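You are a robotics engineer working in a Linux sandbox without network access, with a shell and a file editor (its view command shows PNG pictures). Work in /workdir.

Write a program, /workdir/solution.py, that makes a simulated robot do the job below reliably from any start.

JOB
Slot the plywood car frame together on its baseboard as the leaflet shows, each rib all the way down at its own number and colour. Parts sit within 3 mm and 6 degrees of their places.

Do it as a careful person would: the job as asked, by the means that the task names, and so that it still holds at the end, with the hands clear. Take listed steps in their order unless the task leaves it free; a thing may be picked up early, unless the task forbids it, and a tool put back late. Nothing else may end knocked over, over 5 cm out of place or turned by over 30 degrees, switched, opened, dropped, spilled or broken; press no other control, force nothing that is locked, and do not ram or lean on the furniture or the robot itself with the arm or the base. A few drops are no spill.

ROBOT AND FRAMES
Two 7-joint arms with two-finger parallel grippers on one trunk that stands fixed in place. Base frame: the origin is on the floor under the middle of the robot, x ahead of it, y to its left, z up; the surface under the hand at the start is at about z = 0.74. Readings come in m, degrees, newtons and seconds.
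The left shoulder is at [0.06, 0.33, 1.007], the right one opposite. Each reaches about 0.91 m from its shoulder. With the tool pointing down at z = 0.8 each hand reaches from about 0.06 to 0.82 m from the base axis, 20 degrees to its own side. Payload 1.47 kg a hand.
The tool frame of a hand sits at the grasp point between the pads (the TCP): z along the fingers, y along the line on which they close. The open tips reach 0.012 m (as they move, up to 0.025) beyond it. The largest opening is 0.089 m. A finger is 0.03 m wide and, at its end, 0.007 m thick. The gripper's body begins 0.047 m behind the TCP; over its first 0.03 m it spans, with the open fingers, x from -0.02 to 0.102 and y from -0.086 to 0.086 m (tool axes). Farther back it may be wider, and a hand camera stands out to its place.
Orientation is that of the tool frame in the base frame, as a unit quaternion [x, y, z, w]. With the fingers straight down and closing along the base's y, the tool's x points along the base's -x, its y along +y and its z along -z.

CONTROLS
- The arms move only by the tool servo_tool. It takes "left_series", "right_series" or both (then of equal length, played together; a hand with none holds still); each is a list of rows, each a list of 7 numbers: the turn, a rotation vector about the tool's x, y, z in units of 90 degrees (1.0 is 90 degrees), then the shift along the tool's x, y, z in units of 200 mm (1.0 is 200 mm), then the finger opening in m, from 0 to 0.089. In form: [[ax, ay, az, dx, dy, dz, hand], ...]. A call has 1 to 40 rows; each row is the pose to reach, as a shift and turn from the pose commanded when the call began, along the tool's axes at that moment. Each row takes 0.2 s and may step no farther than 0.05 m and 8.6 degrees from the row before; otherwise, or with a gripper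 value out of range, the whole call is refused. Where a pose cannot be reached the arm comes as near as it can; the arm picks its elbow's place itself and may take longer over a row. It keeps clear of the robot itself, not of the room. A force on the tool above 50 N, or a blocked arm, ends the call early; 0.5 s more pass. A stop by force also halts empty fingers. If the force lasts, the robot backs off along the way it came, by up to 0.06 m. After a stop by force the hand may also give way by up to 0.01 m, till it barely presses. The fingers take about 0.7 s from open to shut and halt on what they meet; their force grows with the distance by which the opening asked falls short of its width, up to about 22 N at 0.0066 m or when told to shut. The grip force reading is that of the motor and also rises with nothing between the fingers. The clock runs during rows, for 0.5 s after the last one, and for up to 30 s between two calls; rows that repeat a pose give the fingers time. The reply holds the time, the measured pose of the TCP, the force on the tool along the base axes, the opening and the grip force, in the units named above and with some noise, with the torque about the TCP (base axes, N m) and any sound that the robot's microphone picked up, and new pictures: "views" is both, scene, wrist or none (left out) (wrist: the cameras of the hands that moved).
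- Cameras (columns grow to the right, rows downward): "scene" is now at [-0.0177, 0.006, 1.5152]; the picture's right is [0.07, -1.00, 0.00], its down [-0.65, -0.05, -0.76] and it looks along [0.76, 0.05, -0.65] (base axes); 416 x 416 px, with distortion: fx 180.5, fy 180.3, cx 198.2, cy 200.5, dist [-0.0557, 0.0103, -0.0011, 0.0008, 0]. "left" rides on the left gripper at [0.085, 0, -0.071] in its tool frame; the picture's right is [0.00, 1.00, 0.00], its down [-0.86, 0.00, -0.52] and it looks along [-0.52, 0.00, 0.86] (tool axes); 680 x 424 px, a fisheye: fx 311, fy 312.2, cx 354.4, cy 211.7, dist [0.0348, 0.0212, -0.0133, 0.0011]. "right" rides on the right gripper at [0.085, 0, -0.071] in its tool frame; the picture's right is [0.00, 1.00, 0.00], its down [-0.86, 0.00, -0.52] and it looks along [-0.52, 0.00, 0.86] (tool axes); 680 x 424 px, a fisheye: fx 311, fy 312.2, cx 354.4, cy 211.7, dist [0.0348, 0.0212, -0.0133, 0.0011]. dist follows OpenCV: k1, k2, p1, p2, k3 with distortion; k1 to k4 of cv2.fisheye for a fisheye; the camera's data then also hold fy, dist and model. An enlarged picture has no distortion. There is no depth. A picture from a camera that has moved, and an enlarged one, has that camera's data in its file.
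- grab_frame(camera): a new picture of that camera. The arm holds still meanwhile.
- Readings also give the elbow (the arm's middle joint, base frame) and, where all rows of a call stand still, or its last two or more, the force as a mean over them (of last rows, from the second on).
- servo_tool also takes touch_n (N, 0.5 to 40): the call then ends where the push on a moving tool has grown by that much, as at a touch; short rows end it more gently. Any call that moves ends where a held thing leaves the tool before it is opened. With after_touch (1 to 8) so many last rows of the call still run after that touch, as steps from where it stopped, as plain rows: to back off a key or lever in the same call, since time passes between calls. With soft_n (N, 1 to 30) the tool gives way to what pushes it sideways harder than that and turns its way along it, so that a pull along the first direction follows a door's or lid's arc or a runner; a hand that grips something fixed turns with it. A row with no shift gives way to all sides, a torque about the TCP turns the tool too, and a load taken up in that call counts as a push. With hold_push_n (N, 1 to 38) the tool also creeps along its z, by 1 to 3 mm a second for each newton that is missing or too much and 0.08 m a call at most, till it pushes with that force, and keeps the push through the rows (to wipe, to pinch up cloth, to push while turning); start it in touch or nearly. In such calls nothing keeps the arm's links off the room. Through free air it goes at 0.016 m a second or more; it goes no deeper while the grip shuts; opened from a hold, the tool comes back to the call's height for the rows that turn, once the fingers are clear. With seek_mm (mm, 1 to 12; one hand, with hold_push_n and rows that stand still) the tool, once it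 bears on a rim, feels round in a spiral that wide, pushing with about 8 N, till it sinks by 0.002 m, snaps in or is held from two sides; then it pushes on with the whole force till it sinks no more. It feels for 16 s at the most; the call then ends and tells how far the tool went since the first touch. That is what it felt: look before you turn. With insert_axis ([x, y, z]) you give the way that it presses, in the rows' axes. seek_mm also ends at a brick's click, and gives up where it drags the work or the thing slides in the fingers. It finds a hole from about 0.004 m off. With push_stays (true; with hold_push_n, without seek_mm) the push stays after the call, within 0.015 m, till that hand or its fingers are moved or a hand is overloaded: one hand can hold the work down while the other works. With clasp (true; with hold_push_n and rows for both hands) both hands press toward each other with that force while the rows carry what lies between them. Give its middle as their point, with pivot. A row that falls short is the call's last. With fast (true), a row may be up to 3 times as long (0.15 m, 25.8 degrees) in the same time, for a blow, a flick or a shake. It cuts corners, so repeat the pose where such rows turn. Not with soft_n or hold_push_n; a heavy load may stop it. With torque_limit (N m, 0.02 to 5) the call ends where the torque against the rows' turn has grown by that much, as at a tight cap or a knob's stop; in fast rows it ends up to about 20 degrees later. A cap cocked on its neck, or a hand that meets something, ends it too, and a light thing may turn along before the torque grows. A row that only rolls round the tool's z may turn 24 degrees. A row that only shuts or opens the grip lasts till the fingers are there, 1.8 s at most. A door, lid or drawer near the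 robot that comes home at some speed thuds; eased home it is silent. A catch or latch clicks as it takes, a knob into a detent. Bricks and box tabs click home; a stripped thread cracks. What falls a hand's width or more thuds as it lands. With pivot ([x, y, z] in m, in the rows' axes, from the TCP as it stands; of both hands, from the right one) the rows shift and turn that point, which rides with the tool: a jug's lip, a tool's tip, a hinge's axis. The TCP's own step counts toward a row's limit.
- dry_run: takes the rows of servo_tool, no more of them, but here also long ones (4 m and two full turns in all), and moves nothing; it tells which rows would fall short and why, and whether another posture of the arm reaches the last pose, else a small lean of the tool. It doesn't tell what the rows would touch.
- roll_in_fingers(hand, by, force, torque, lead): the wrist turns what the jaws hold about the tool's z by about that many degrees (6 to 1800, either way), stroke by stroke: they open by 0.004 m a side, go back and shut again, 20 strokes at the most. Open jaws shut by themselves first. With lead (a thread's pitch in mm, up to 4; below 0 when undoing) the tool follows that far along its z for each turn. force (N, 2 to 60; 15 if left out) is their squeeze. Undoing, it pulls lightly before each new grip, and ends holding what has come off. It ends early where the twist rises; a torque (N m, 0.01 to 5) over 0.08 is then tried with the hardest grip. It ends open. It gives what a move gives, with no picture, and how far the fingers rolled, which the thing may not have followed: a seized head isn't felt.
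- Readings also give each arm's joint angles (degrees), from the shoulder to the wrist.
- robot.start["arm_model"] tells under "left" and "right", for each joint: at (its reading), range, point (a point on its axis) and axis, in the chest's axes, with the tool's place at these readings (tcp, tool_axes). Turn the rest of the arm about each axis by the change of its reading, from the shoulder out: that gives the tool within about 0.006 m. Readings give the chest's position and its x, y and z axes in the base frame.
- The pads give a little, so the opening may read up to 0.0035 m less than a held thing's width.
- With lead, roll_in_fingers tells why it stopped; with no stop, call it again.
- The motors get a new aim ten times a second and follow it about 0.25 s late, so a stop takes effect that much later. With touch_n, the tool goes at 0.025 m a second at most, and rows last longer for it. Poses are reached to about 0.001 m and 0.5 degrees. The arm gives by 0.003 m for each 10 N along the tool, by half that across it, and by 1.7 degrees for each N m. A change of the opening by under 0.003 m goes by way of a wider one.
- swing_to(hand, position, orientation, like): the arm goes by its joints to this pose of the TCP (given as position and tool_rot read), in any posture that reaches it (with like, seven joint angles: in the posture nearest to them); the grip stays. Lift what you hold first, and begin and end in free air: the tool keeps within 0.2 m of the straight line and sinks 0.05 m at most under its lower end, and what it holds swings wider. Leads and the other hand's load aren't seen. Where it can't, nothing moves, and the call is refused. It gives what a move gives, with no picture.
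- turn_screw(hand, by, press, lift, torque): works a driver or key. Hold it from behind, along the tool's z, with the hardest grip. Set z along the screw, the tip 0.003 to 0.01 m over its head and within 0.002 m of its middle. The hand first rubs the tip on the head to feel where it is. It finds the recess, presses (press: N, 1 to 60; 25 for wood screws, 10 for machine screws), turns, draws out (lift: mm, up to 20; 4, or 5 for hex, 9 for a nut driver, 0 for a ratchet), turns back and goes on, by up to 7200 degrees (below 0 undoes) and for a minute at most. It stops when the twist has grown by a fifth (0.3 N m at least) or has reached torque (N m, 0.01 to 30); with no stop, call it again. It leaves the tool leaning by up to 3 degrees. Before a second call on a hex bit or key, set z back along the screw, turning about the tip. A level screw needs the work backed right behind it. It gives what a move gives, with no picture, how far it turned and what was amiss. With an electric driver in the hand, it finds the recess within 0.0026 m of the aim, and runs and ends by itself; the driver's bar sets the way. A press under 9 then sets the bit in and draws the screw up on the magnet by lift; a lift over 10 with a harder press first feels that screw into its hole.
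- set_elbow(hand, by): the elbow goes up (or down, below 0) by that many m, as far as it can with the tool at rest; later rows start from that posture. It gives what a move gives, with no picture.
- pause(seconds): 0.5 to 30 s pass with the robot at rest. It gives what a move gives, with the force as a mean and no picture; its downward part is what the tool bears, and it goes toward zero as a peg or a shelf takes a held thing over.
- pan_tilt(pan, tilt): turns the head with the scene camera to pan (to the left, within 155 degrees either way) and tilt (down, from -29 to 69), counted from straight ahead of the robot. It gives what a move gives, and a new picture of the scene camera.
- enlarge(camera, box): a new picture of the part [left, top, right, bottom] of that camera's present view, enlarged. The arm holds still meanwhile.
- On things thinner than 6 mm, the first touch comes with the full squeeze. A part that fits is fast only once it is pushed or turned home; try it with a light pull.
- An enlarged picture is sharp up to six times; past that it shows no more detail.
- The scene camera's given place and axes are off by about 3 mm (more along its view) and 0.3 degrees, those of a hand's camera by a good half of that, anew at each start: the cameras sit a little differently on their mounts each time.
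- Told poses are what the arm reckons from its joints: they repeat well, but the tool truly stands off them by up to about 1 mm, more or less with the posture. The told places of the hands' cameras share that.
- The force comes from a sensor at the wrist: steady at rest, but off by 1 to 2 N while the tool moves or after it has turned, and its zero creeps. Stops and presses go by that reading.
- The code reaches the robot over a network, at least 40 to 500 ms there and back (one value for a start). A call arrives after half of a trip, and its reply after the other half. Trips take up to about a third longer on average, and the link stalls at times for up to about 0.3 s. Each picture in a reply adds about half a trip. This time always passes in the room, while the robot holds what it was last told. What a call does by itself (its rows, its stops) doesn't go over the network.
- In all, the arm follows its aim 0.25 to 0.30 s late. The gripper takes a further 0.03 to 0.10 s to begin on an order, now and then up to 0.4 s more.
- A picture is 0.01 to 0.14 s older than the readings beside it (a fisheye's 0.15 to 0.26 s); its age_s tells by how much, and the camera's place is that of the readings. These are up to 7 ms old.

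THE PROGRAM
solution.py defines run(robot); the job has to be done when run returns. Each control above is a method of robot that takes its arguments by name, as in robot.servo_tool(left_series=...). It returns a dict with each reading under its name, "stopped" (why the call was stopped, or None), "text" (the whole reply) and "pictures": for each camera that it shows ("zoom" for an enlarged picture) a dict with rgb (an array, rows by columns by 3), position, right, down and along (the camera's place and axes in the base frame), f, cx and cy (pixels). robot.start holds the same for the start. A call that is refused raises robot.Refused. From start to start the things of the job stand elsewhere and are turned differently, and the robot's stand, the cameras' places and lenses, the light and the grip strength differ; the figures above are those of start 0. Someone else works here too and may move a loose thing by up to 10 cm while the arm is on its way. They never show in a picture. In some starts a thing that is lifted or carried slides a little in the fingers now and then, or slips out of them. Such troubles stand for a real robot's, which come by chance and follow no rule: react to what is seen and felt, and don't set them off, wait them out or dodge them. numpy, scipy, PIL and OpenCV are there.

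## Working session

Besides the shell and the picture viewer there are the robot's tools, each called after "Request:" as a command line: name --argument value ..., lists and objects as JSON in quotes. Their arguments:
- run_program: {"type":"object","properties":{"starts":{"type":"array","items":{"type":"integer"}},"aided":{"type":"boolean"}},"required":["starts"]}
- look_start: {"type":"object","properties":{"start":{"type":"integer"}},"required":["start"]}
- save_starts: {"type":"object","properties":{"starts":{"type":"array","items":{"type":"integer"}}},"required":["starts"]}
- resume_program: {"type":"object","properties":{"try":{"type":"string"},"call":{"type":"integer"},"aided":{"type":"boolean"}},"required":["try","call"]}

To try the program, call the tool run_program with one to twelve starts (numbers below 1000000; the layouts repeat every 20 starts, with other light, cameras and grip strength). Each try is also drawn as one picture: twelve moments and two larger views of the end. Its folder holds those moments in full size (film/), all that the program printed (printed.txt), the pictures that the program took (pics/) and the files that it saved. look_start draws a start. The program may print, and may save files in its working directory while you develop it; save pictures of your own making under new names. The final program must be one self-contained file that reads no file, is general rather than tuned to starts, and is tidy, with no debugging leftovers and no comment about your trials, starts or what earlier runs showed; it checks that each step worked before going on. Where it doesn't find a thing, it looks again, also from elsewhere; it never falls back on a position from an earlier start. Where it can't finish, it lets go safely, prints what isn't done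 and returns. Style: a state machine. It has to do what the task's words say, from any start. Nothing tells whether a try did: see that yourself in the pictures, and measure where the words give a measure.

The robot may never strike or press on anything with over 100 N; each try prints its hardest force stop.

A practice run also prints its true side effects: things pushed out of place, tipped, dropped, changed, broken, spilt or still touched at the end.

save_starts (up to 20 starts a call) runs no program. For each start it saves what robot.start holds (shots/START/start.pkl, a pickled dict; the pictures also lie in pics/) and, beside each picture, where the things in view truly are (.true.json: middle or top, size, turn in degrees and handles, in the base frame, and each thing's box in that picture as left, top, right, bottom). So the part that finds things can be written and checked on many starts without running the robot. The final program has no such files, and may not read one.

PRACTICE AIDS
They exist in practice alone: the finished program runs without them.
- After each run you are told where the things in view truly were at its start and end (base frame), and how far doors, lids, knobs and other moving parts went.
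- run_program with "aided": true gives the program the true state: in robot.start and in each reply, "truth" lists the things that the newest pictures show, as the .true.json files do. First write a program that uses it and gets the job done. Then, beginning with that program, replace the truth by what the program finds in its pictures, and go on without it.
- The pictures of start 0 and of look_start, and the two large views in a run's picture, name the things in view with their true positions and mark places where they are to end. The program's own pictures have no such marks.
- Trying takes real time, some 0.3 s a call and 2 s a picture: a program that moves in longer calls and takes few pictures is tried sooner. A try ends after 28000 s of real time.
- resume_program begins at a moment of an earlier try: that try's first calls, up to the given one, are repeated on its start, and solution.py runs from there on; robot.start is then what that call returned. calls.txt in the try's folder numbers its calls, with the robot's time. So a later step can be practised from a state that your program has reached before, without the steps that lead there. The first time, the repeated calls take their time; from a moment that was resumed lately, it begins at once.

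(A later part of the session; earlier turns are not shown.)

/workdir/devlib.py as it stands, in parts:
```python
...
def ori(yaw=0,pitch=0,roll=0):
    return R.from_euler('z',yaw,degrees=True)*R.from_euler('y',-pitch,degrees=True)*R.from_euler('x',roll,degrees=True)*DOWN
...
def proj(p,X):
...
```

View /workdir/v/a.png

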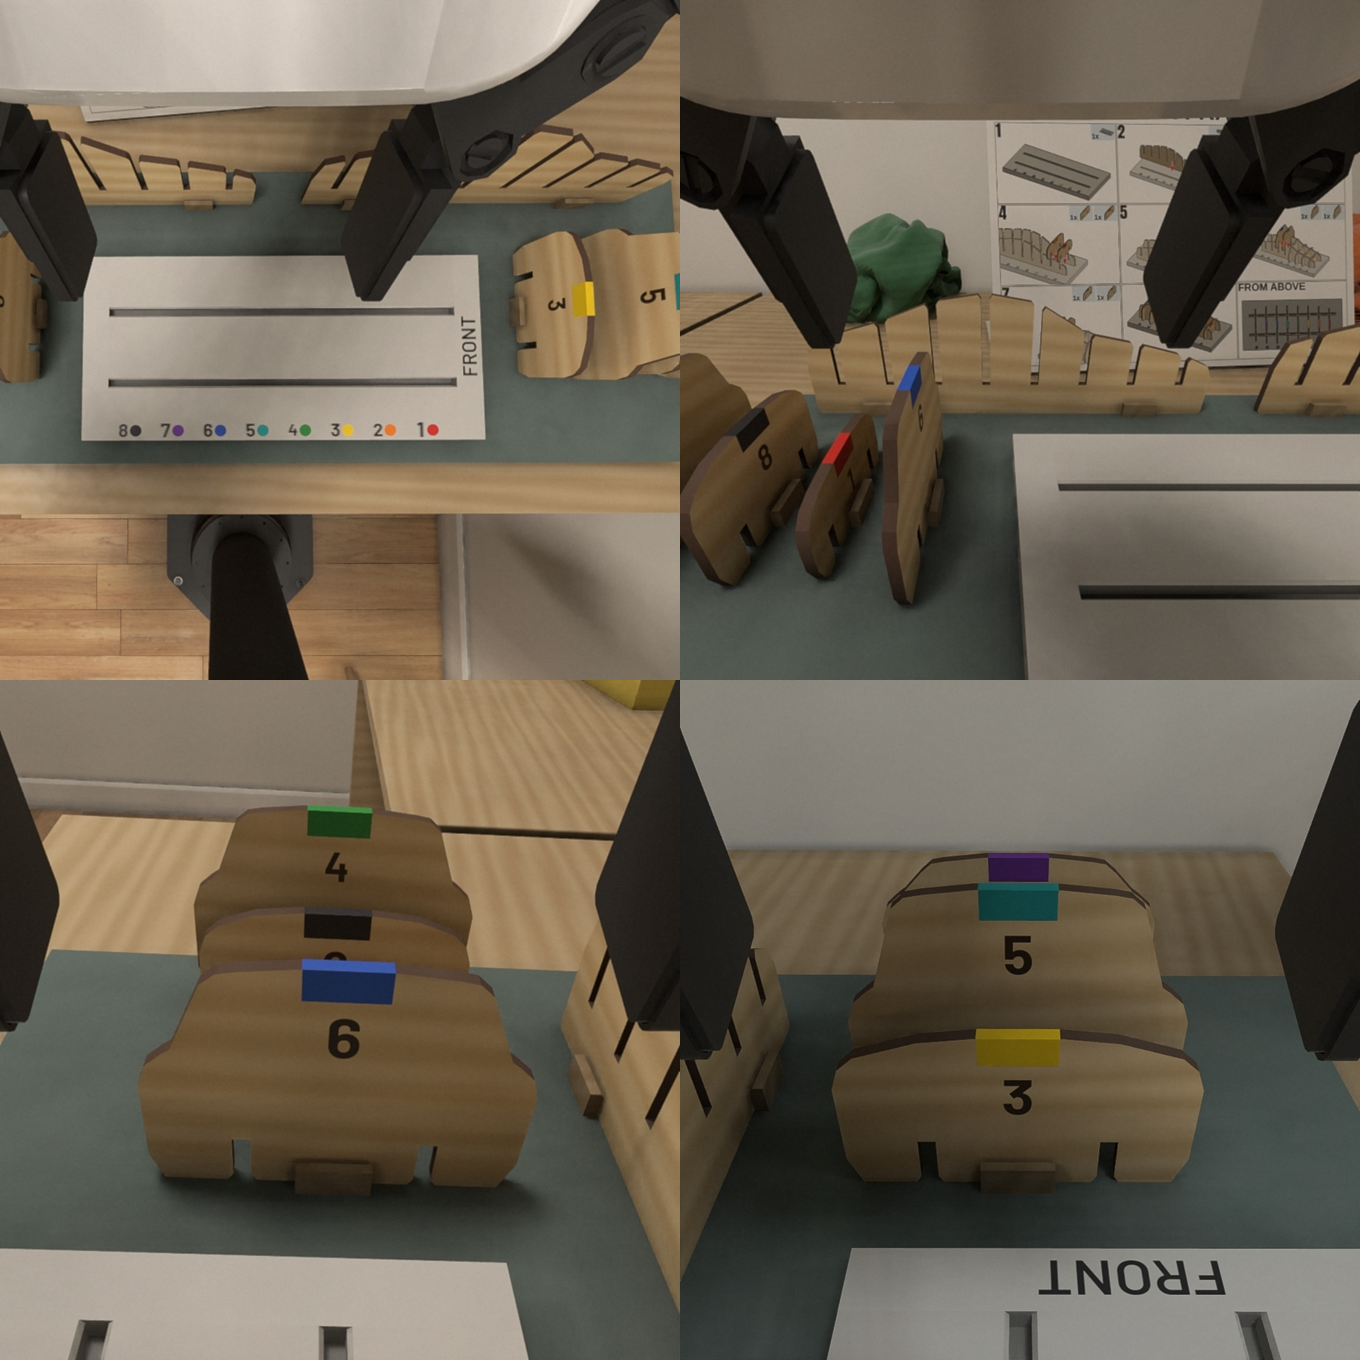

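View /workdir/v/b.png

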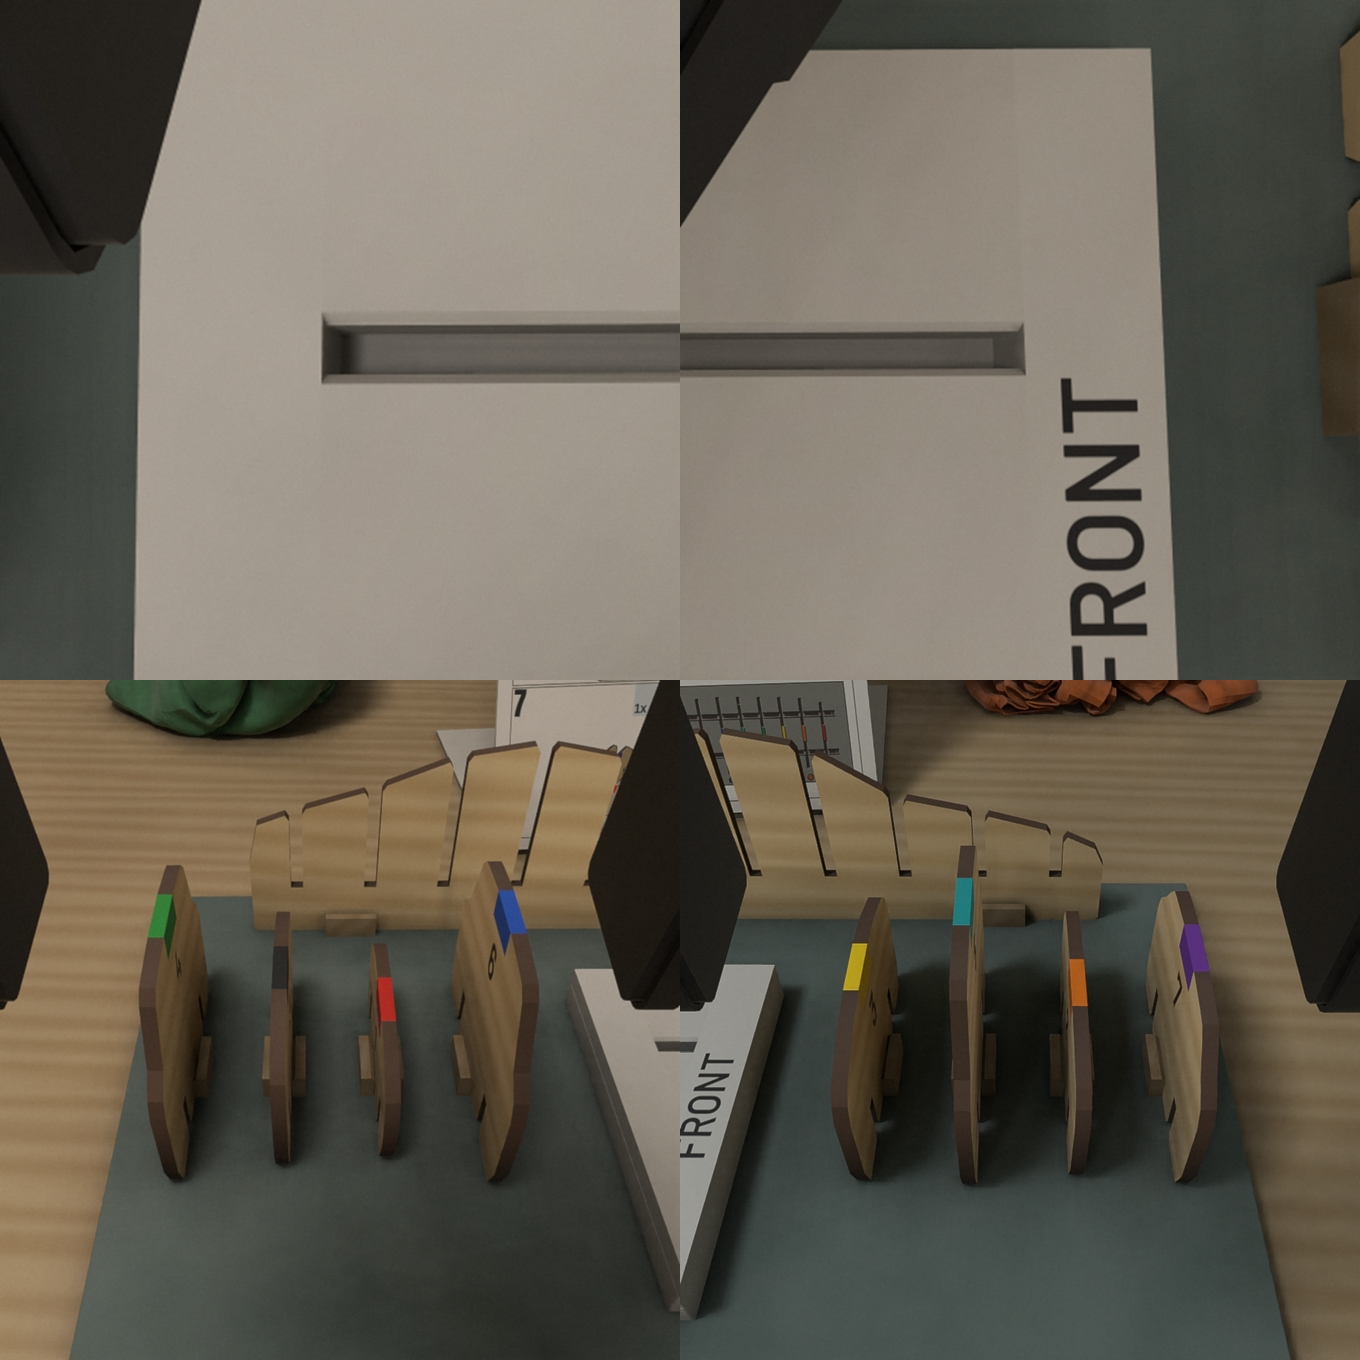

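```bash
cd /workdir && cat > rect.py <<'E'
from devlib import *
def load(n): return pickle.load(open(n+'.pkl','rb'))
def rect(p,O,U,V,ur,vr,res):
    us=np.arange(ur[0],ur[1],res);vs=np.arange(vr[1],vr[0],-res)
    uu,vv=np.meshgrid(us,vs)
    X=np.array(O)+uu.reshape(-1,1)*np.array(U)+vv.reshape(-1,1)*np.array(V)
    q=proj(p,X).astype(np.float32).reshape(len(vs),len(us),2)
    return cv2.remap(p['rgb'][...,::-1],q[...,0],q[...,1],cv2.INTER_CUBIC)
def grid(im,ur,vr,res,step=0.01):
    im=im.copy()
    for u in np.arange(np.ceil(ur[0]/step)*step,ur[1],step):
        x=int(round((u-ur[0])/res));ov=im.copy();cv2.line(ov,(x,0),(x,im.shape[0]),(0,255,255),1);im=cv2.addWeighted(im,.75,ov,.25,0)
        cv2.putText(im,f'{u*1000:.0f}',(x+1,10),0,0.35,(255,255,255),1)
    for v in np.arange(np.ceil(vr[0]/step)*step,vr[1],step):
        y=int(round((vr[1]-v)/res));ov=im.copy();cv2.line(ov,(0,y),(im.shape[1],y),(0,255,255),1);im=cv2.addWeighted(im,.75,ov,.25,0)
        cv2.putText(im,f'{v*1000:.0f}',(0,y-1),0,0.35,(255,255,255),1)
    return im
E
python3 -c "
from rect import *
d='runs/005_start3/'
res=0.0002
ur=(-0.175,0.175);vr=(-0.005,0.11)
ims=[rect(load(d+f'prof{k}'),[0.700,0.195,0.752],[0,-1,0],[0,0,1],ur,vr,res) for k in range(4)]
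W=ims[0].shape[1]
im=ims[0].copy()
for k,u in ((1,-0.08),(2,0),(3,0.08)):
    x=int((u-ur[0])/res);im[:,x:]=ims[k][:,x:]
a=grid(im,ur,vr,res)
ur=(-0.0875,0.0875);vr=(-0.005,0.11)
b=grid(rect(load(d+'ribL_all'),[0.585,0.247,0.752],[1,0,0],[0,0,1],ur,vr,res),ur,vr,res)
c=grid(rect(load(d+'ribR_all'),[0.585,-0.237,0.752],[-1,0,0],[0,0,1],ur,vr,res),ur,vr,res)
bc=np.hstack([b,c])
w=min(a.shape[1],bc.shape[1])
cv2.imwrite('v/a.png',np.vstack([a[:,:w],bc[:,:w]]))
ur=(-0.2,0.2);vr=(-0.1,0.1);res=0.00022
ims=[rect(load(d+f'top{k}'),[0.55,0.005,0.772],[0,-1,0],[1,0,0],ur,vr,res) for k in range(3)]
im=ims[0].copy()
for k,u in ((1,-0.07),(2,0.06)):
    x=int((u-ur[0])/res);im[:,x:]=ims[k][:,x:]
cv2.imwrite('v/b.png',grid(im,ur,vr,res))
"
```

```text
(no output)
```

View /workdir/v/a.png

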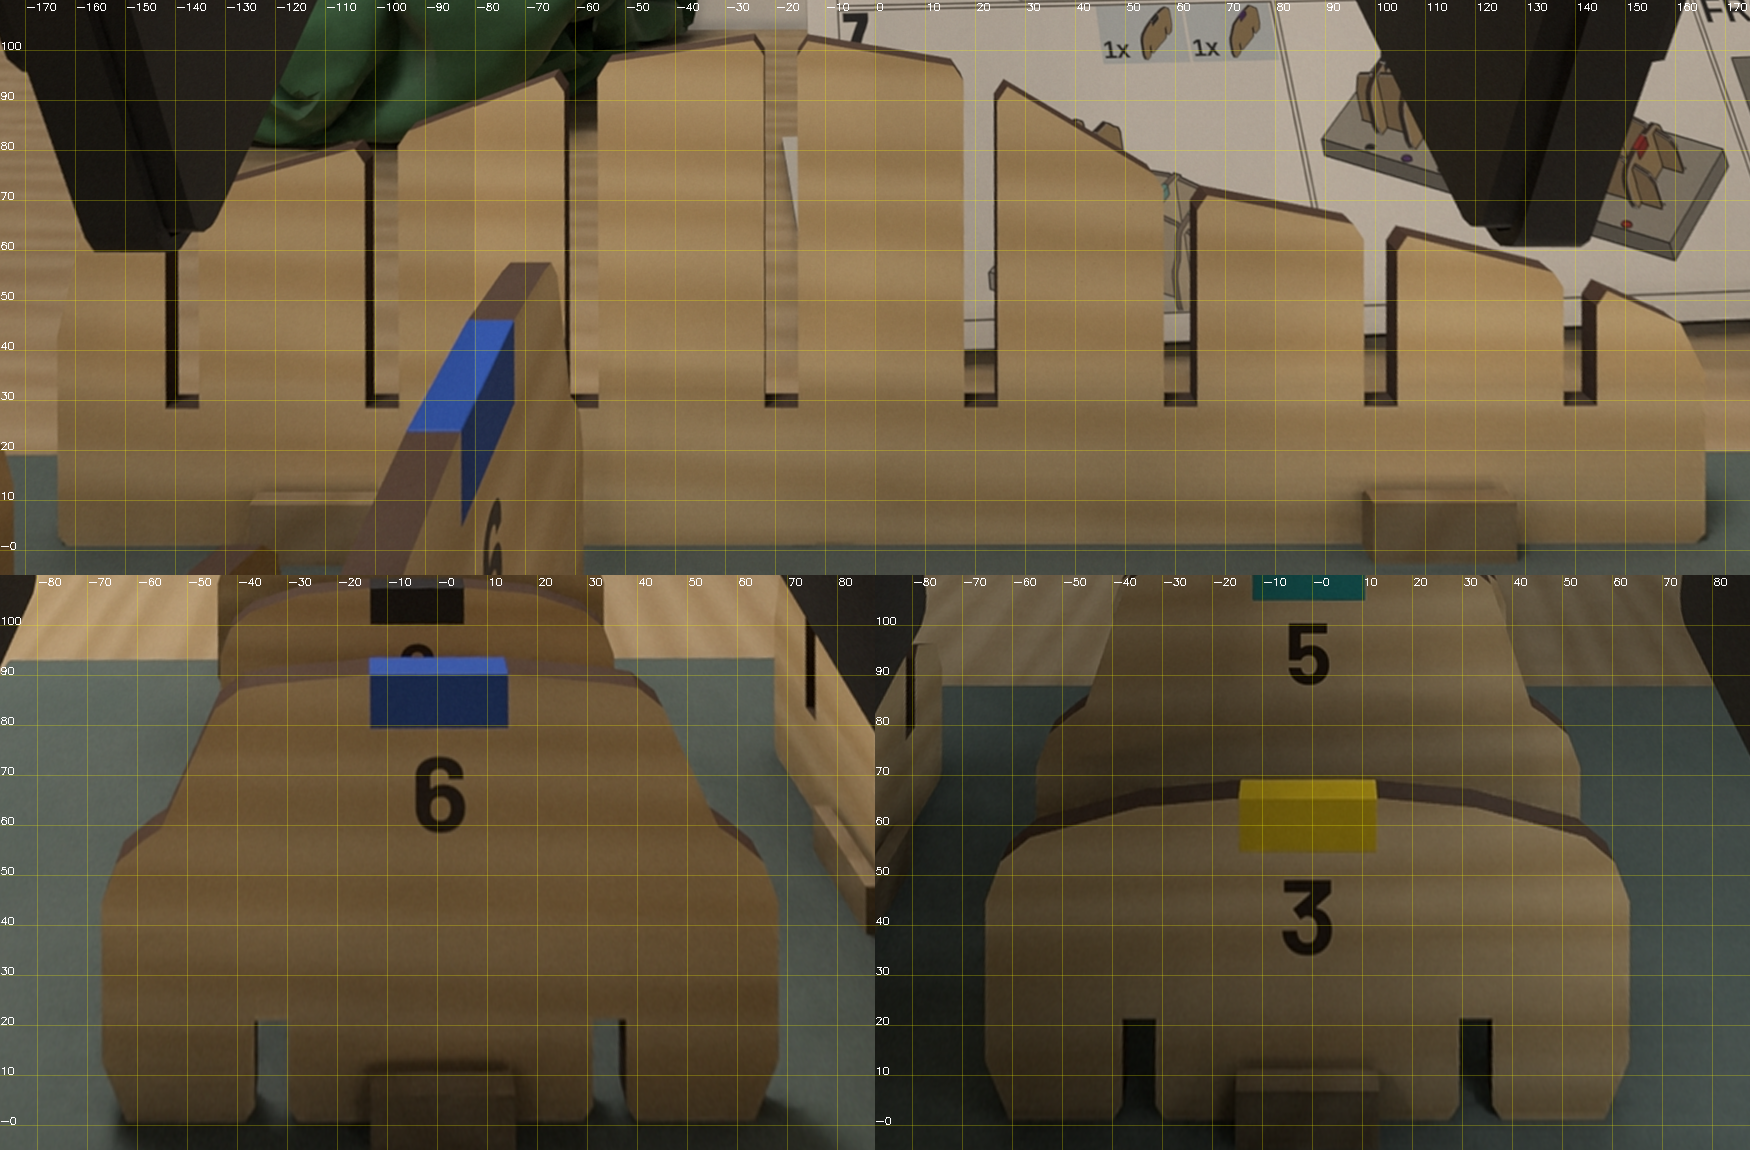

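View /workdir/v/b.png

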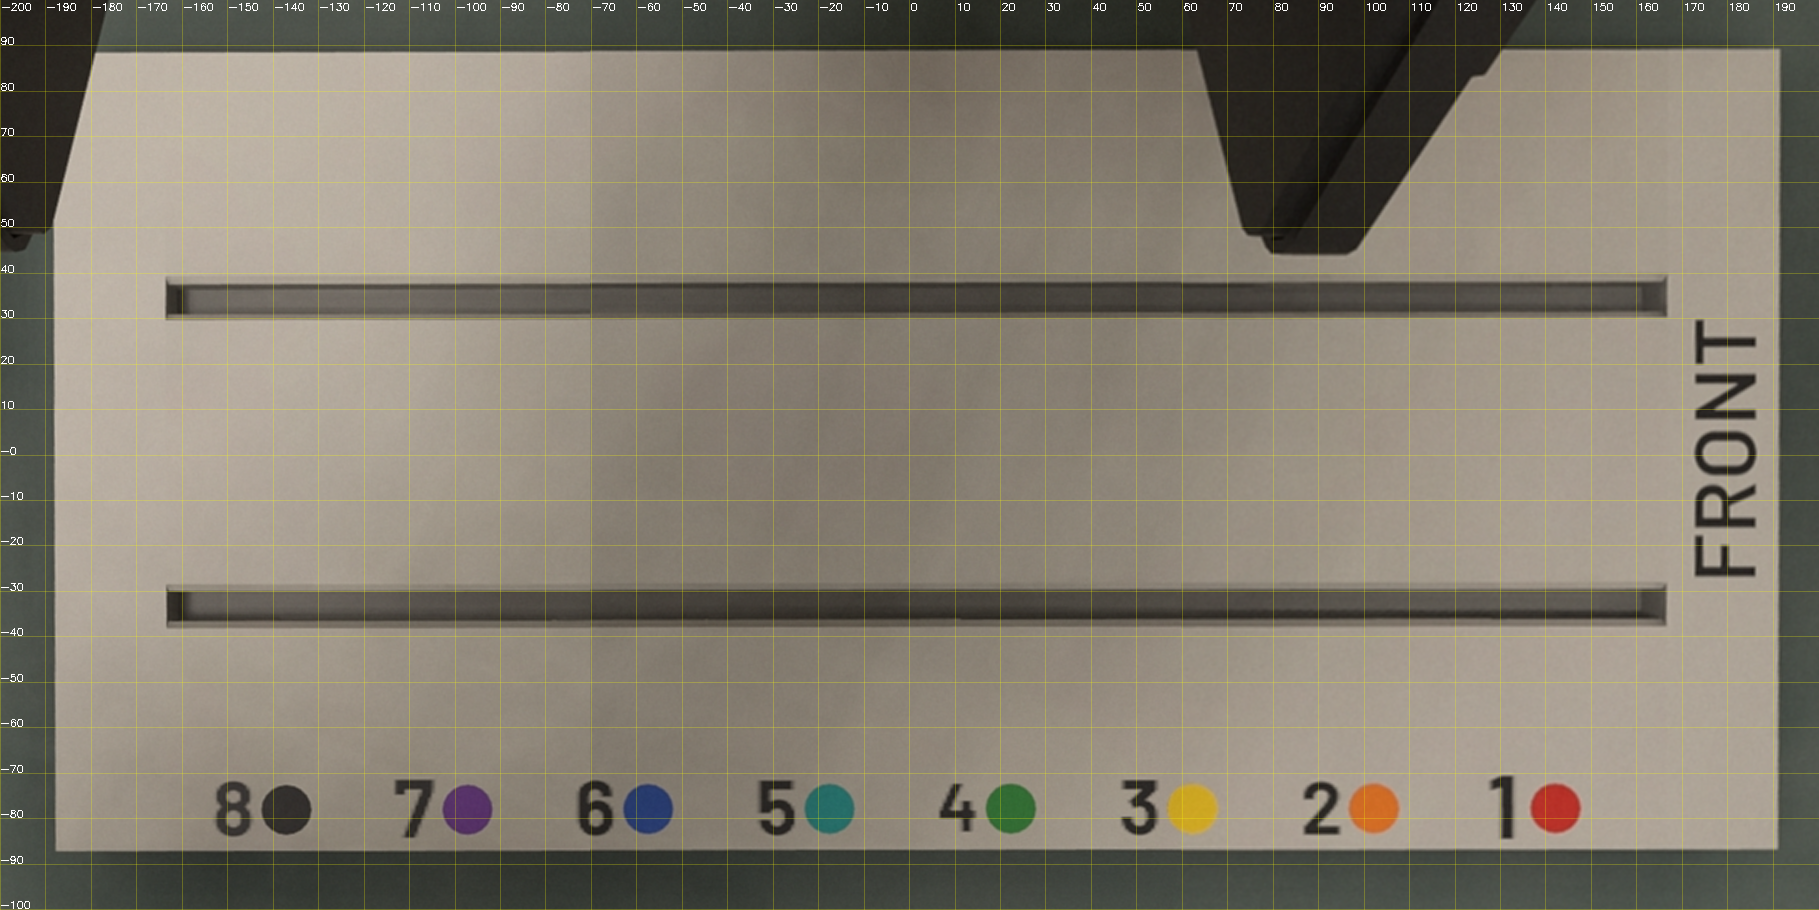

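```bash
cd /workdir && python3 -c "
from rect import *
import json
out=[]
for s,(bx,by) in ((1,(0.45,0.155)),(4,(0.6,0.155)),(10,(0.55,-0.045))):
    st=pickle.load(open(f'shots/{s}/start.pkl','rb'))
    ur=(-0.2,0.9);vr=(-0.5,0.6);res=0.002
    row=[]
    for z in (0.74,0.0):
        row.append(grid(rect(st['pictures']['right'],[bx,by,z],[0,-1,0],[1,0,0],ur,vr,res),ur,vr,res,0.1))
    out.append(np.vstack(row))
cv2.imwrite('v/a.png',np.hstack(out))
"
cat > kin.py <<'E'
import numpy as np,pickle
from scipy.spatial.transform import Rotation as R
class Kin:
    def __init__(s,start,hand):
        m=start['arm_model'][hand]
        c=np.array(start['chest position']);A=np.array(start['chest axes']).T
        s.q0=np.radians(m['at']);s.lim=np.radians(m['range'])
        s.pt=np.array(m['point'])@A.T+c;s.ax=np.array(m['axis'])@A.T
        s.ax/=np.linalg.norm(s.ax,axis=1)[:,None]
        s.tcp=A@np.array(m['tcp'])+c;s.T=A@np.array(m['tool_axes']).T
    def fk(s,q):
        Rm=np.eye(3);t=np.zeros(3);P=[];X=[]
        for i in range(7):
            P.append(Rm@s.pt[i]+t);X.append(Rm@s.ax[i])
            r=R.from_rotvec(s.ax[i]*(q[i]-s.q0[i])).as_matrix()
            t=t+Rm@(s.pt[i]-r@s.pt[i]);Rm=Rm@r
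        return Rm@s.tcp+t,Rm@s.T,np.array(P),np.array(X)
E
python3 -c "
from kin import *
np.set_printoptions(precision=4,suppress=True)
st=pickle.load(open('shots/1/start.pkl','rb'))
for h in ('left','right'):
    k=Kin(st,h);print(h);print(*k.fk(np.zeros(7)),sep='\n')
print(*k.fk(np.radians([53.6,-15.5,-25.7,115.5,-7.5,78.4,-149.3])),sep='\n')
for s in range(20):
    st=pickle.load(open(f'shots/{s}/start.pkl','rb'))
    k=Kin(st,'right');p,T,P,X=k.fk(k.q0)
    print(s,st['left_joint angles'],st['right_joint angles'],P[3],X[3],st['pictures']['scene']['f'],st['pictures']['left']['f'],st['pictures']['right']['f'])
"
```

```text
left
[-0.0408  0.3297  1.8892]
[[-1.     -0.      0.0002]
 [ 0.     -1.     -0.0001]
 [ 0.0002 -0.0001  1.    ]]
[[ 0.0601  0.3297  1.0069]
 [ 0.0601  0.3297  1.0069]
 [ 0.0601  0.3297  1.3   ]
 [ 0.1126  0.3297  1.2999]
 [ 0.0351  0.3297  1.6425]
 [ 0.0351  0.3297  1.6425]
 [-0.0408  0.3297  1.7394]]
[[ 0.      0.     -1.    ]
 [-0.      1.      0.    ]
 [-0.     -0.     -1.    ]
 [-0.0001  1.      0.    ]
 [-0.0001  0.     -1.    ]
 [-0.0001  1.      0.0001]
 [-0.0002  0.0001 -1.    ]]
right
[-0.0411 -0.3303  1.8893]
[[-1.     -0.0002 -0.0001]
 [ 0.0002 -1.      0.    ]
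 [-0.0001  0.      1.    ]]
[[ 0.0601 -0.3303  1.0069]
 [ 0.0601 -0.3303  1.0069]
 [ 0.0601 -0.3303  1.2999]
 [ 0.1125 -0.3304  1.2999]
 [ 0.035  -0.3303  1.6424]
 [ 0.035  -0.3303  1.6424]
 [-0.0411 -0.3303  1.7395]]
[[ 0.      0.      1.    ]
 [ 0.      1.      0.    ]
 [-0.      0.0001  1.    ]
 [ 0.0001  1.      0.    ]
 [-0.0001  0.      1.    ]
 [ 0.0001  1.      0.    ]
 [-0.0001  0.      1.    ]]
[ 0.4353 -0.1662  1.0632]
[[-0.9999  0.0086  0.0093]
 [ 0.0085  0.9999 -0.0085]
 [-0.0094 -0.0084 -0.9999]]
[[ 0.0601 -0.3303  1.0069]
 [ 0.0601 -0.3303  1.0069]
 [ 0.0137 -0.3933  1.2893]
 [ 0.059  -0.3702  1.3019]
 [ 0.3673 -0.2022  1.3097]
 [ 0.3673 -0.2022  1.3097]
 [ 0.4339 -0.1648  1.213 ]]
[[ 0.      0.      1.    ]
 [-0.8049  0.5934  0.    ]
 [-0.1587 -0.2151  0.9636]
 [-0.4772  0.8711  0.116 ]
 [ 0.8484  0.4911 -0.1974]
 [-0.503   0.8642 -0.0121]
 [ 0.0093 -0.0085 -0.9999]]
0 [39.1, -14.0, -14.0, 124.7, -3.6, 69.0, -153.1] [83.1, -21.5, -51.2, 122.6, -17.4, 72.1, -140.7] [ 0.0917 -0.4112  1.2917] [-0.5342  0.7956  0.2856] 180.5 311.0 311.0
1 [48.9, -33.5, -27.5, 128.6, -14.9, 82.2, -152.4] [55.5, -10.5, -25.8, 113.8, -4.7, 75.8, -148.7] [ 0.0749 -0.3492  1.3036] [-0.4994  0.8627  0.0798] 208.6 311.0 311.0
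2 [33.2, -14.6, -23.6, 123.7, -6.2, 69.9, -167.3] [26.6, -2.4, 5.3, 110.2, 0.2, 72.1, -148.2] [ 0.0938 -0.3076  1.3017] [-0.5292  0.8485 -0.0038] 229.9 311.0 311.0
3 [39.5, -15.0, -14.3, 120.8, -3.8, 73.8, -153.1] [69.7, -21.3, -56.0, 118.1, -18.2, 75.0, -159.7] [ 0.0734 -0.4194  1.2905] [-0.2567  0.9182  0.3017] 225.0 311.0 311.0
4 [86.8, -36.5, -49.5, 118.6, -27.0, 87.5, -135.2] [46.5, -14.9, -8.2, 111.3, -2.1, 83.4, -141.3] [ 0.0481 -0.3534  1.3033] [-0.6228  0.7815  0.0369] 238.0 311.0 311.0
5 [-28.6, 7.6, -13.9, 98.9, 1.9, 73.8, 137.1] [83.5, -18.7, -52.0, 122.8, -15.7, 69.8, -141.4] [ 0.0942 -0.3972  1.295 ] [-0.5279  0.8111  0.2519] 233.3 311.0 311.0
6 [39.7, -11.2, -13.2, 122.8, -2.8, 68.2, -152.2] [86.5, -45.9, -50.1, 117.6, -33.5, 94.9, -136.6] [ 0.0891 -0.5189  1.2353] [-0.6075  0.5724  0.5507] 236.2 311.0 311.0
7 [107.2, -43.7, -80.0, 99.4, -42.9, 90.0, -149.0] [64.1, -19.3, -36.6, 125.1, -12.0, 71.0, -146.9] [ 0.0635 -0.3951  1.2975] [-0.4777  0.8562  0.1967] 195.1 311.0 311.0
8 [103.4, -31.5, -74.2, 116.5, -31.3, 75.2, -139.6] [78.7, -36.2, -43.0, 115.8, -23.9, 92.0, -139.0] [ 0.0675 -0.476   1.2661] [-0.6101  0.6826  0.4024] 214.8 311.0 311.0
9 [37.7, -20.1, -14.7, 117.7, -5.1, 81.8, -155.4] [82.5, -24.2, -49.3, 119.3, -18.6, 77.7, -140.2] [ 0.088  -0.4236  1.2881] [-0.5568  0.7702  0.311 ] 207.0 311.0 311.0
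10 [48.1, -10.6, -19.4, 113.9, -3.6, 76.2, -150.1] [75.2, -41.7, -41.2, 121.2, -26.0, 92.3, -139.1] [ 0.0513 -0.4987  1.2521] [-0.6014  0.668   0.4383] 186.3 311.0 311.0
11 [40.0, -11.9, -13.5, 122.3, -3.3, 69.5, -152.3] [105.7, -40.9, -71.6, 116.9, -39.0, 80.9, -133.2] [ 0.1567 -0.4891  1.2392] [-0.4989  0.604   0.6215] 183.0 311.0 311.0
12 [32.9, -5.8, -3.0, 109.6, -0.4, 76.2, -150.0] [66.4, -29.2, -49.1, 124.0, -22.2, 77.2, -153.5] [ 0.0513 -0.4496  1.2793] [-0.3358  0.8665  0.3694] 202.3 311.0 311.0
13 [-28.9, -15.9, -19.6, 123.3, -5.6, 71.9, 133.9] [40.4, -20.0, -5.3, 119.1, -2.1, 80.8, -144.3] [ 0.0242 -0.3671  1.3004] [-0.58    0.814   0.0317] 192.8 311.0 311.0
14 [78.4, -22.3, -55.8, 122.0, -19.3, 72.1, -149.0] [80.7, -30.8, -46.1, 117.2, -21.7, 85.6, -139.3] [ 0.0782 -0.4533  1.2773] [-0.5842  0.7229  0.3689] 242.4 311.0 311.0
15 [39.6, -13.5, -13.8, 121.7, -3.4, 71.5, -152.8] [83.4, -26.7, -48.6, 116.2, -19.9, 82.6, -139.3] [ 0.0876 -0.4347  1.2843] [-0.5801  0.7414  0.3373] 215.0 311.0 311.0
16 [39.1, -15.7, -14.5, 123.4, -4.1, 71.8, -153.6] [87.3, -46.9, -53.7, 118.6, -36.2, 93.1, -137.9] [ 0.0935 -0.5247  1.2298] [-0.5653  0.5777  0.5888] 193.5 311.0 311.0
17 [-58.4, -22.8, 47.3, 122.0, 17.2, 74.6, 161.9] [36.1, -10.3, 3.0, 106.6, 0.6, 83.7, -140.9] [ 0.0576 -0.3283  1.3047] [-0.6312  0.7756 -0.0095] 234.8 311.0 311.0
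18 [37.7, -21.0, -15.2, 120.9, -5.6, 79.4, -155.5] [47.7, -19.1, -11.0, 119.3, -3.6, 79.5, -142.0] [ 0.0357 -0.3717  1.3005] [-0.6051  0.7937  0.0627] 188.1 311.0 311.0
19 [53.8, -20.1, -16.1, 118.3, -5.6, 81.2, -140.5] [65.8, -31.9, -38.5, 126.8, -19.5, 79.8, -144.7] [ 0.041  -0.4529  1.2776] [-0.4974  0.8028  0.3289] 188.9 311.0 311.0
```

View /workdir/v/a.png

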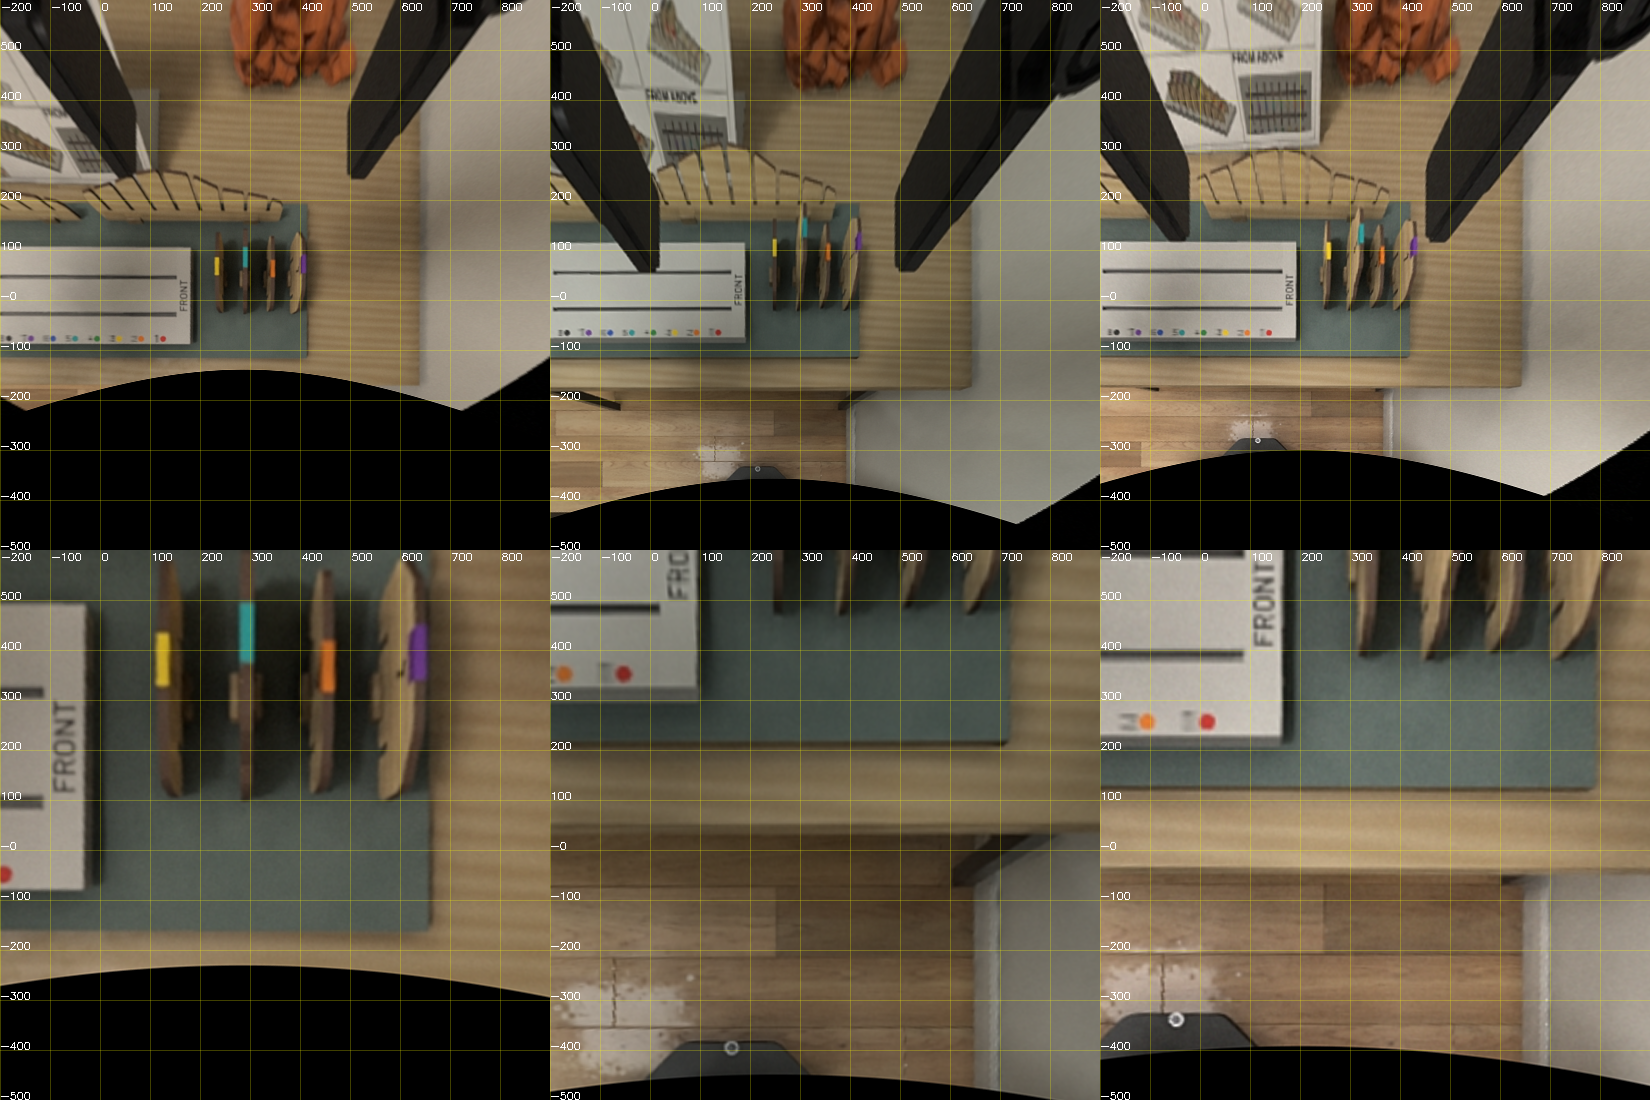

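```bash
cd /workdir && cat >> kin.py <<'E'
    def ik(s,p,T,q3=0.0):
        T=T.as_matrix() if hasattr(T,'as_matrix') else T
        d=p-T[:,2]*0.247-s.pt[0]
        az=np.arctan2(d[1],d[0]);sg=s.ax[0][2]
        best=None
        for q7 in (-2.5,-1,0.5,2.5):
            q=np.array([az*sg,0.4,q3,1.5,0,1.0,q7])
            for it in range(60):
                pp,TT,P,X=s.fk(q)
                e=np.r_[p-pp,R.from_matrix(T@TT.T).as_rotvec()*0.3]
                J=np.vstack([np.cross(X,pp-P).T,X.T*0.3]);J[:,2]=0
                dq=J.T@np.linalg.solve(J@J.T+1e-5*np.eye(6),e)
                q+=dq*min(1,0.4/np.abs(dq).max()) if np.abs(dq).max()>0 else 0
                if np.linalg.norm(e)<1e-5:break
            if np.linalg.norm(e)<1e-4:
                q[6]=(q[6]+np.pi)%(2*np.pi)-np.pi
                return q
            return None
E
cat > reach.py <<'E'
from kin import *
from devlib import ori
st=pickle.load(open('shots/1/start.pkl','rb'))
K={h:Kin(st,h) for h in('left','right')}
ribs=[('red',0.29,.047),('orange',-.335,.057),('yellow',-.245,.065),('green',.38,.089),('teal',-.29,.096),('blue',.245,.090),('purple',-.38,.075),('black',.335,.064)]
ptop=[54,65,75,95,101,97,82,72]
def ok(h,p,T,m=35):
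    q=K[h].ik(np.array(p),T)
    return q is not None and np.degrees(q[3])>m
for bx,by in ((.6,.155),(.6,.105),(.6,.005),(.6,-.045),(.55,.155),(.55,-.045),(.45,.155),(.45,-.045)):
    print('board',bx,by)
    for i,(n,y,h) in enumerate(ribs):
        res=[]
        for hand in('left','right'):
            ys=by-0.14+0.04*i
            for pit in range(0,61,5):
                T=ori(0,pit)
                if all(ok(hand,p,T) for p in ([bx+.035,by+y,.752+h],[bx+.035,by+y,.875+h],[bx,ys,.772+h],[bx,ys,.78+ptop[i]/1000+h])):
                    res.append((hand,pit));break
        print('  ',n,res)
    for n,y,g in (('PL',.19,-.034),('PL',.19,.034),('PR',-.19,-.034),('PR',-.19,.034)):
        res=[]
        for hand in('left','right'):
            for off in (0,-.04,.04):
              for pit in (0,5,-5,10,-10,15,-15,20,-20,25,-25,30,-30,35,-35,40,-40,45,-45,50,-50):
                T=ori(90,pit)
                if all(ok(hand,p,T) for p in ([bx+.153,by+y+off,.855],[bx+.153,by+y+off,.89],[bx+g,by+off,.90],[bx+g,by+off,.867])):
                    res.append((hand,off,pit));break
        print('  ',n,g,res)
E
time python3 reach.py
```

```text
board 0.6 0.155
   red [('left', 0)]
   orange [('left', 25), ('right', 0)]
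   yellow [('left', 5), ('right', 0)]
   green [('left', 0)]
   teal [('left', 15), ('right', 20)]
   blue [('left', 0)]
   purple [('left', 35), ('right', 40)]
   black [('left', 0)]
   PL -0.034 [('left', 0, 0), ('left', -0.04, 0), ('left', 0.04, 0)]
   PL 0.034 [('left', 0, 0), ('left', -0.04, 0), ('left', 0.04, 0)]
   PR -0.034 [('left', 0, -50), ('left', 0.04, -40), ('right', 0, 35), ('right', -0.04, 25), ('right', 0.04, 40)]
   PR 0.034 [('left', 0, -50), ('left', 0.04, -40), ('right', 0, 35), ('right', -0.04, 25), ('right', 0.04, 40)]
board 0.6 0.105
   red [('left', 0)]
   orange [('left', 40), ('right', 0)]
   yellow [('left', 15), ('right', 0)]
   green [('left', 0)]
   teal [('left', 30), ('right', 10)]
   blue [('left', 0)]
   purple [('left', 60), ('right', 25)]
   black [('left', 0)]
   PL -0.034 [('left', 0, 0), ('left', -0.04, 0), ('left', 0.04, 0)]
   PL 0.034 [('left', 0, 0), ('left', -0.04, 0), ('left', 0.04, 0)]
   PR -0.034 [('right', 0, 20), ('right', -0.04, 15), ('right', 0.04, 30)]
   PR 0.034 [('right', 0, 20), ('right', -0.04, 15), ('right', 0.04, 30)]
board 0.6 0.005
   red [('left', 5)]
   orange [('right', 0)]
   yellow [('left', 40), ('right', 0)]
   green [('left', 0)]
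   teal [('right', 0)]
   blue [('left', 0), ('right', 50)]
   purple [('right', 0)]
   black [('left', 0)]
   PL -0.034 [('left', 0, 0), ('left', -0.04, -10), ('left', 0.04, 0)]
   PL 0.034 [('left', 0, 0), ('left', -0.04, -10), ('left', 0.04, 0)]
   PR -0.034 [('right', 0, 0), ('right', -0.04, 0), ('right', 0.04, 10)]
   PR 0.034 [('right', 0, 0), ('right', -0.04, 0), ('right', 0.04, 10)]
board 0.6 -0.045
   red [('left', 15), ('right', 45)]
   orange [('right', 0)]
   yellow [('right', 0)]
   green [('left', 0)]
   teal [('right', 0)]
   blue [('left', 0), ('right', 30)]
   purple [('right', 0)]
   black [('left', 0)]
   PL -0.034 [('left', 0, -10), ('left', -0.04, -20), ('left', 0.04, 0)]
   PL 0.034 [('left', 0, -10), ('left', -0.04, -20), ('left', 0.04, 0)]
   PR -0.034 [('right', 0, 0), ('right', -0.04, 0), ('right', 0.04, 0)]
   PR 0.034 [('right', 0, 0), ('right', -0.04, 0), ('right', 0.04, 0)]
board 0.55 0.155
   red [('left', 0)]
   orange [('left', 15), ('right', 0)]
   yellow [('left', 0), ('right', 0)]
   green [('left', 0)]
   teal [('left', 5), ('right', 10)]
   blue [('left', 0)]
   purple [('left', 25), ('right', 25)]
   black [('left', 0)]
   PL -0.034 [('left', 0, 0), ('left', -0.04, 0), ('left', 0.04, 0)]
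   PL 0.034 [('left', 0, 0), ('left', -0.04, 0), ('left', 0.04, 0)]
   PR -0.034 [('left', 0, -15), ('left', -0.04, -25), ('left', 0.04, -10), ('right', 0, 0), ('right', -0.04, 0), ('right', 0.04, 10)]
   PR 0.034 [('left', 0, -15), ('left', -0.04, -25), ('left', 0.04, -10), ('right', 0, 5), ('right', -0.04, 0), ('right', 0.04, 15)]
board 0.55 -0.045
   red [('left', 5), ('right', 30)]
   orange [('right', 0)]
   yellow [('left', 50), ('right', 0)]
   green [('left', 0)]
   teal [('right', 0)]
   blue [('left', 0), ('right', 20)]
   purple [('right', 0)]
   black [('left', 0), ('right', 50)]
   PL -0.034 [('left', 0, 0), ('left', -0.04, 0), ('left', 0.04, 0), ('right', 0, 45), ('right', -0.04, 35)]
   PL 0.034 [('left', 0, 0), ('left', -0.04, 0), ('left', 0.04, 0), ('right', 0, 45), ('right', -0.04, 35)]
   PR -0.034 [('right', 0, 0), ('right', -0.04, 0), ('right', 0.04, 0)]
   PR 0.034 [('right', 0, 0), ('right', -0.04, 0), ('right', 0.04, 0)]
board 0.45 0.155
   red [('left', 0)]
   orange [('left', 0), ('right', 0)]
   yellow [('left', 0), ('right', 0)]
   green [('left', 0)]
   teal [('left', 0), ('right', 0)]
   blue [('left', 0)]
   purple [('left', 5), ('right', 5)]
   black [('left', 0)]
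   PL -0.034 [('left', 0, 0), ('left', -0.04, 0), ('left', 0.04, 0), ('right', -0.04, 50)]
   PL 0.034 [('left', 0, 0), ('left', -0.04, 0), ('left', 0.04, 0), ('right', -0.04, 50)]
   PR -0.034 [('left', 0, 0), ('left', -0.04, 0), ('left', 0.04, 0), ('right', 0, 0), ('right', -0.04, 0), ('right', 0.04, 0)]
   PR 0.034 [('left', 0, 0), ('left', -0.04, 0), ('left', 0.04, 0), ('right', 0, 0), ('right', -0.04, 0), ('right', 0.04, 0)]
board 0.45 -0.045
   red [('left', 0), ('right', 10)]
   orange [('right', 0)]
   yellow [('left', 25), ('right', 0)]
   green [('left', 0), ('right', 50)]
   teal [('left', 50), ('right', 0)]
   blue [('left', 0), ('right', 0)]
   purple [('right', 0)]
   black [('left', 0), ('right', 25)]
   PL -0.034 [('left', 0, 0), ('left', -0.04, 0), ('left', 0.04, 0), ('right', 0, 5), ('right', -0.04, 0), ('right', 0.04, 15)]
   PL 0.034 [('left', 0, 0), ('left', -0.04, 0), ('left', 0.04, 0), ('right', 0, 5), ('right', -0.04, 0), ('right', 0.04, 15)]
   PR -0.034 [('left', 0, -25), ('left', -0.04, -40), ('left', 0.04, -20), ('right', 0, 0), ('right', -0.04, 0), ('right', 0.04, 0)]
   PR 0.034 [('left', 0, -25), ('left', -0.04, -40), ('left', 0.04, -20), ('right', 0, 0), ('right', -0.04, 0), ('right', 0.04, 0)]
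real	0m28.972s
user	0m28.833s
sys	0m0.059s
```

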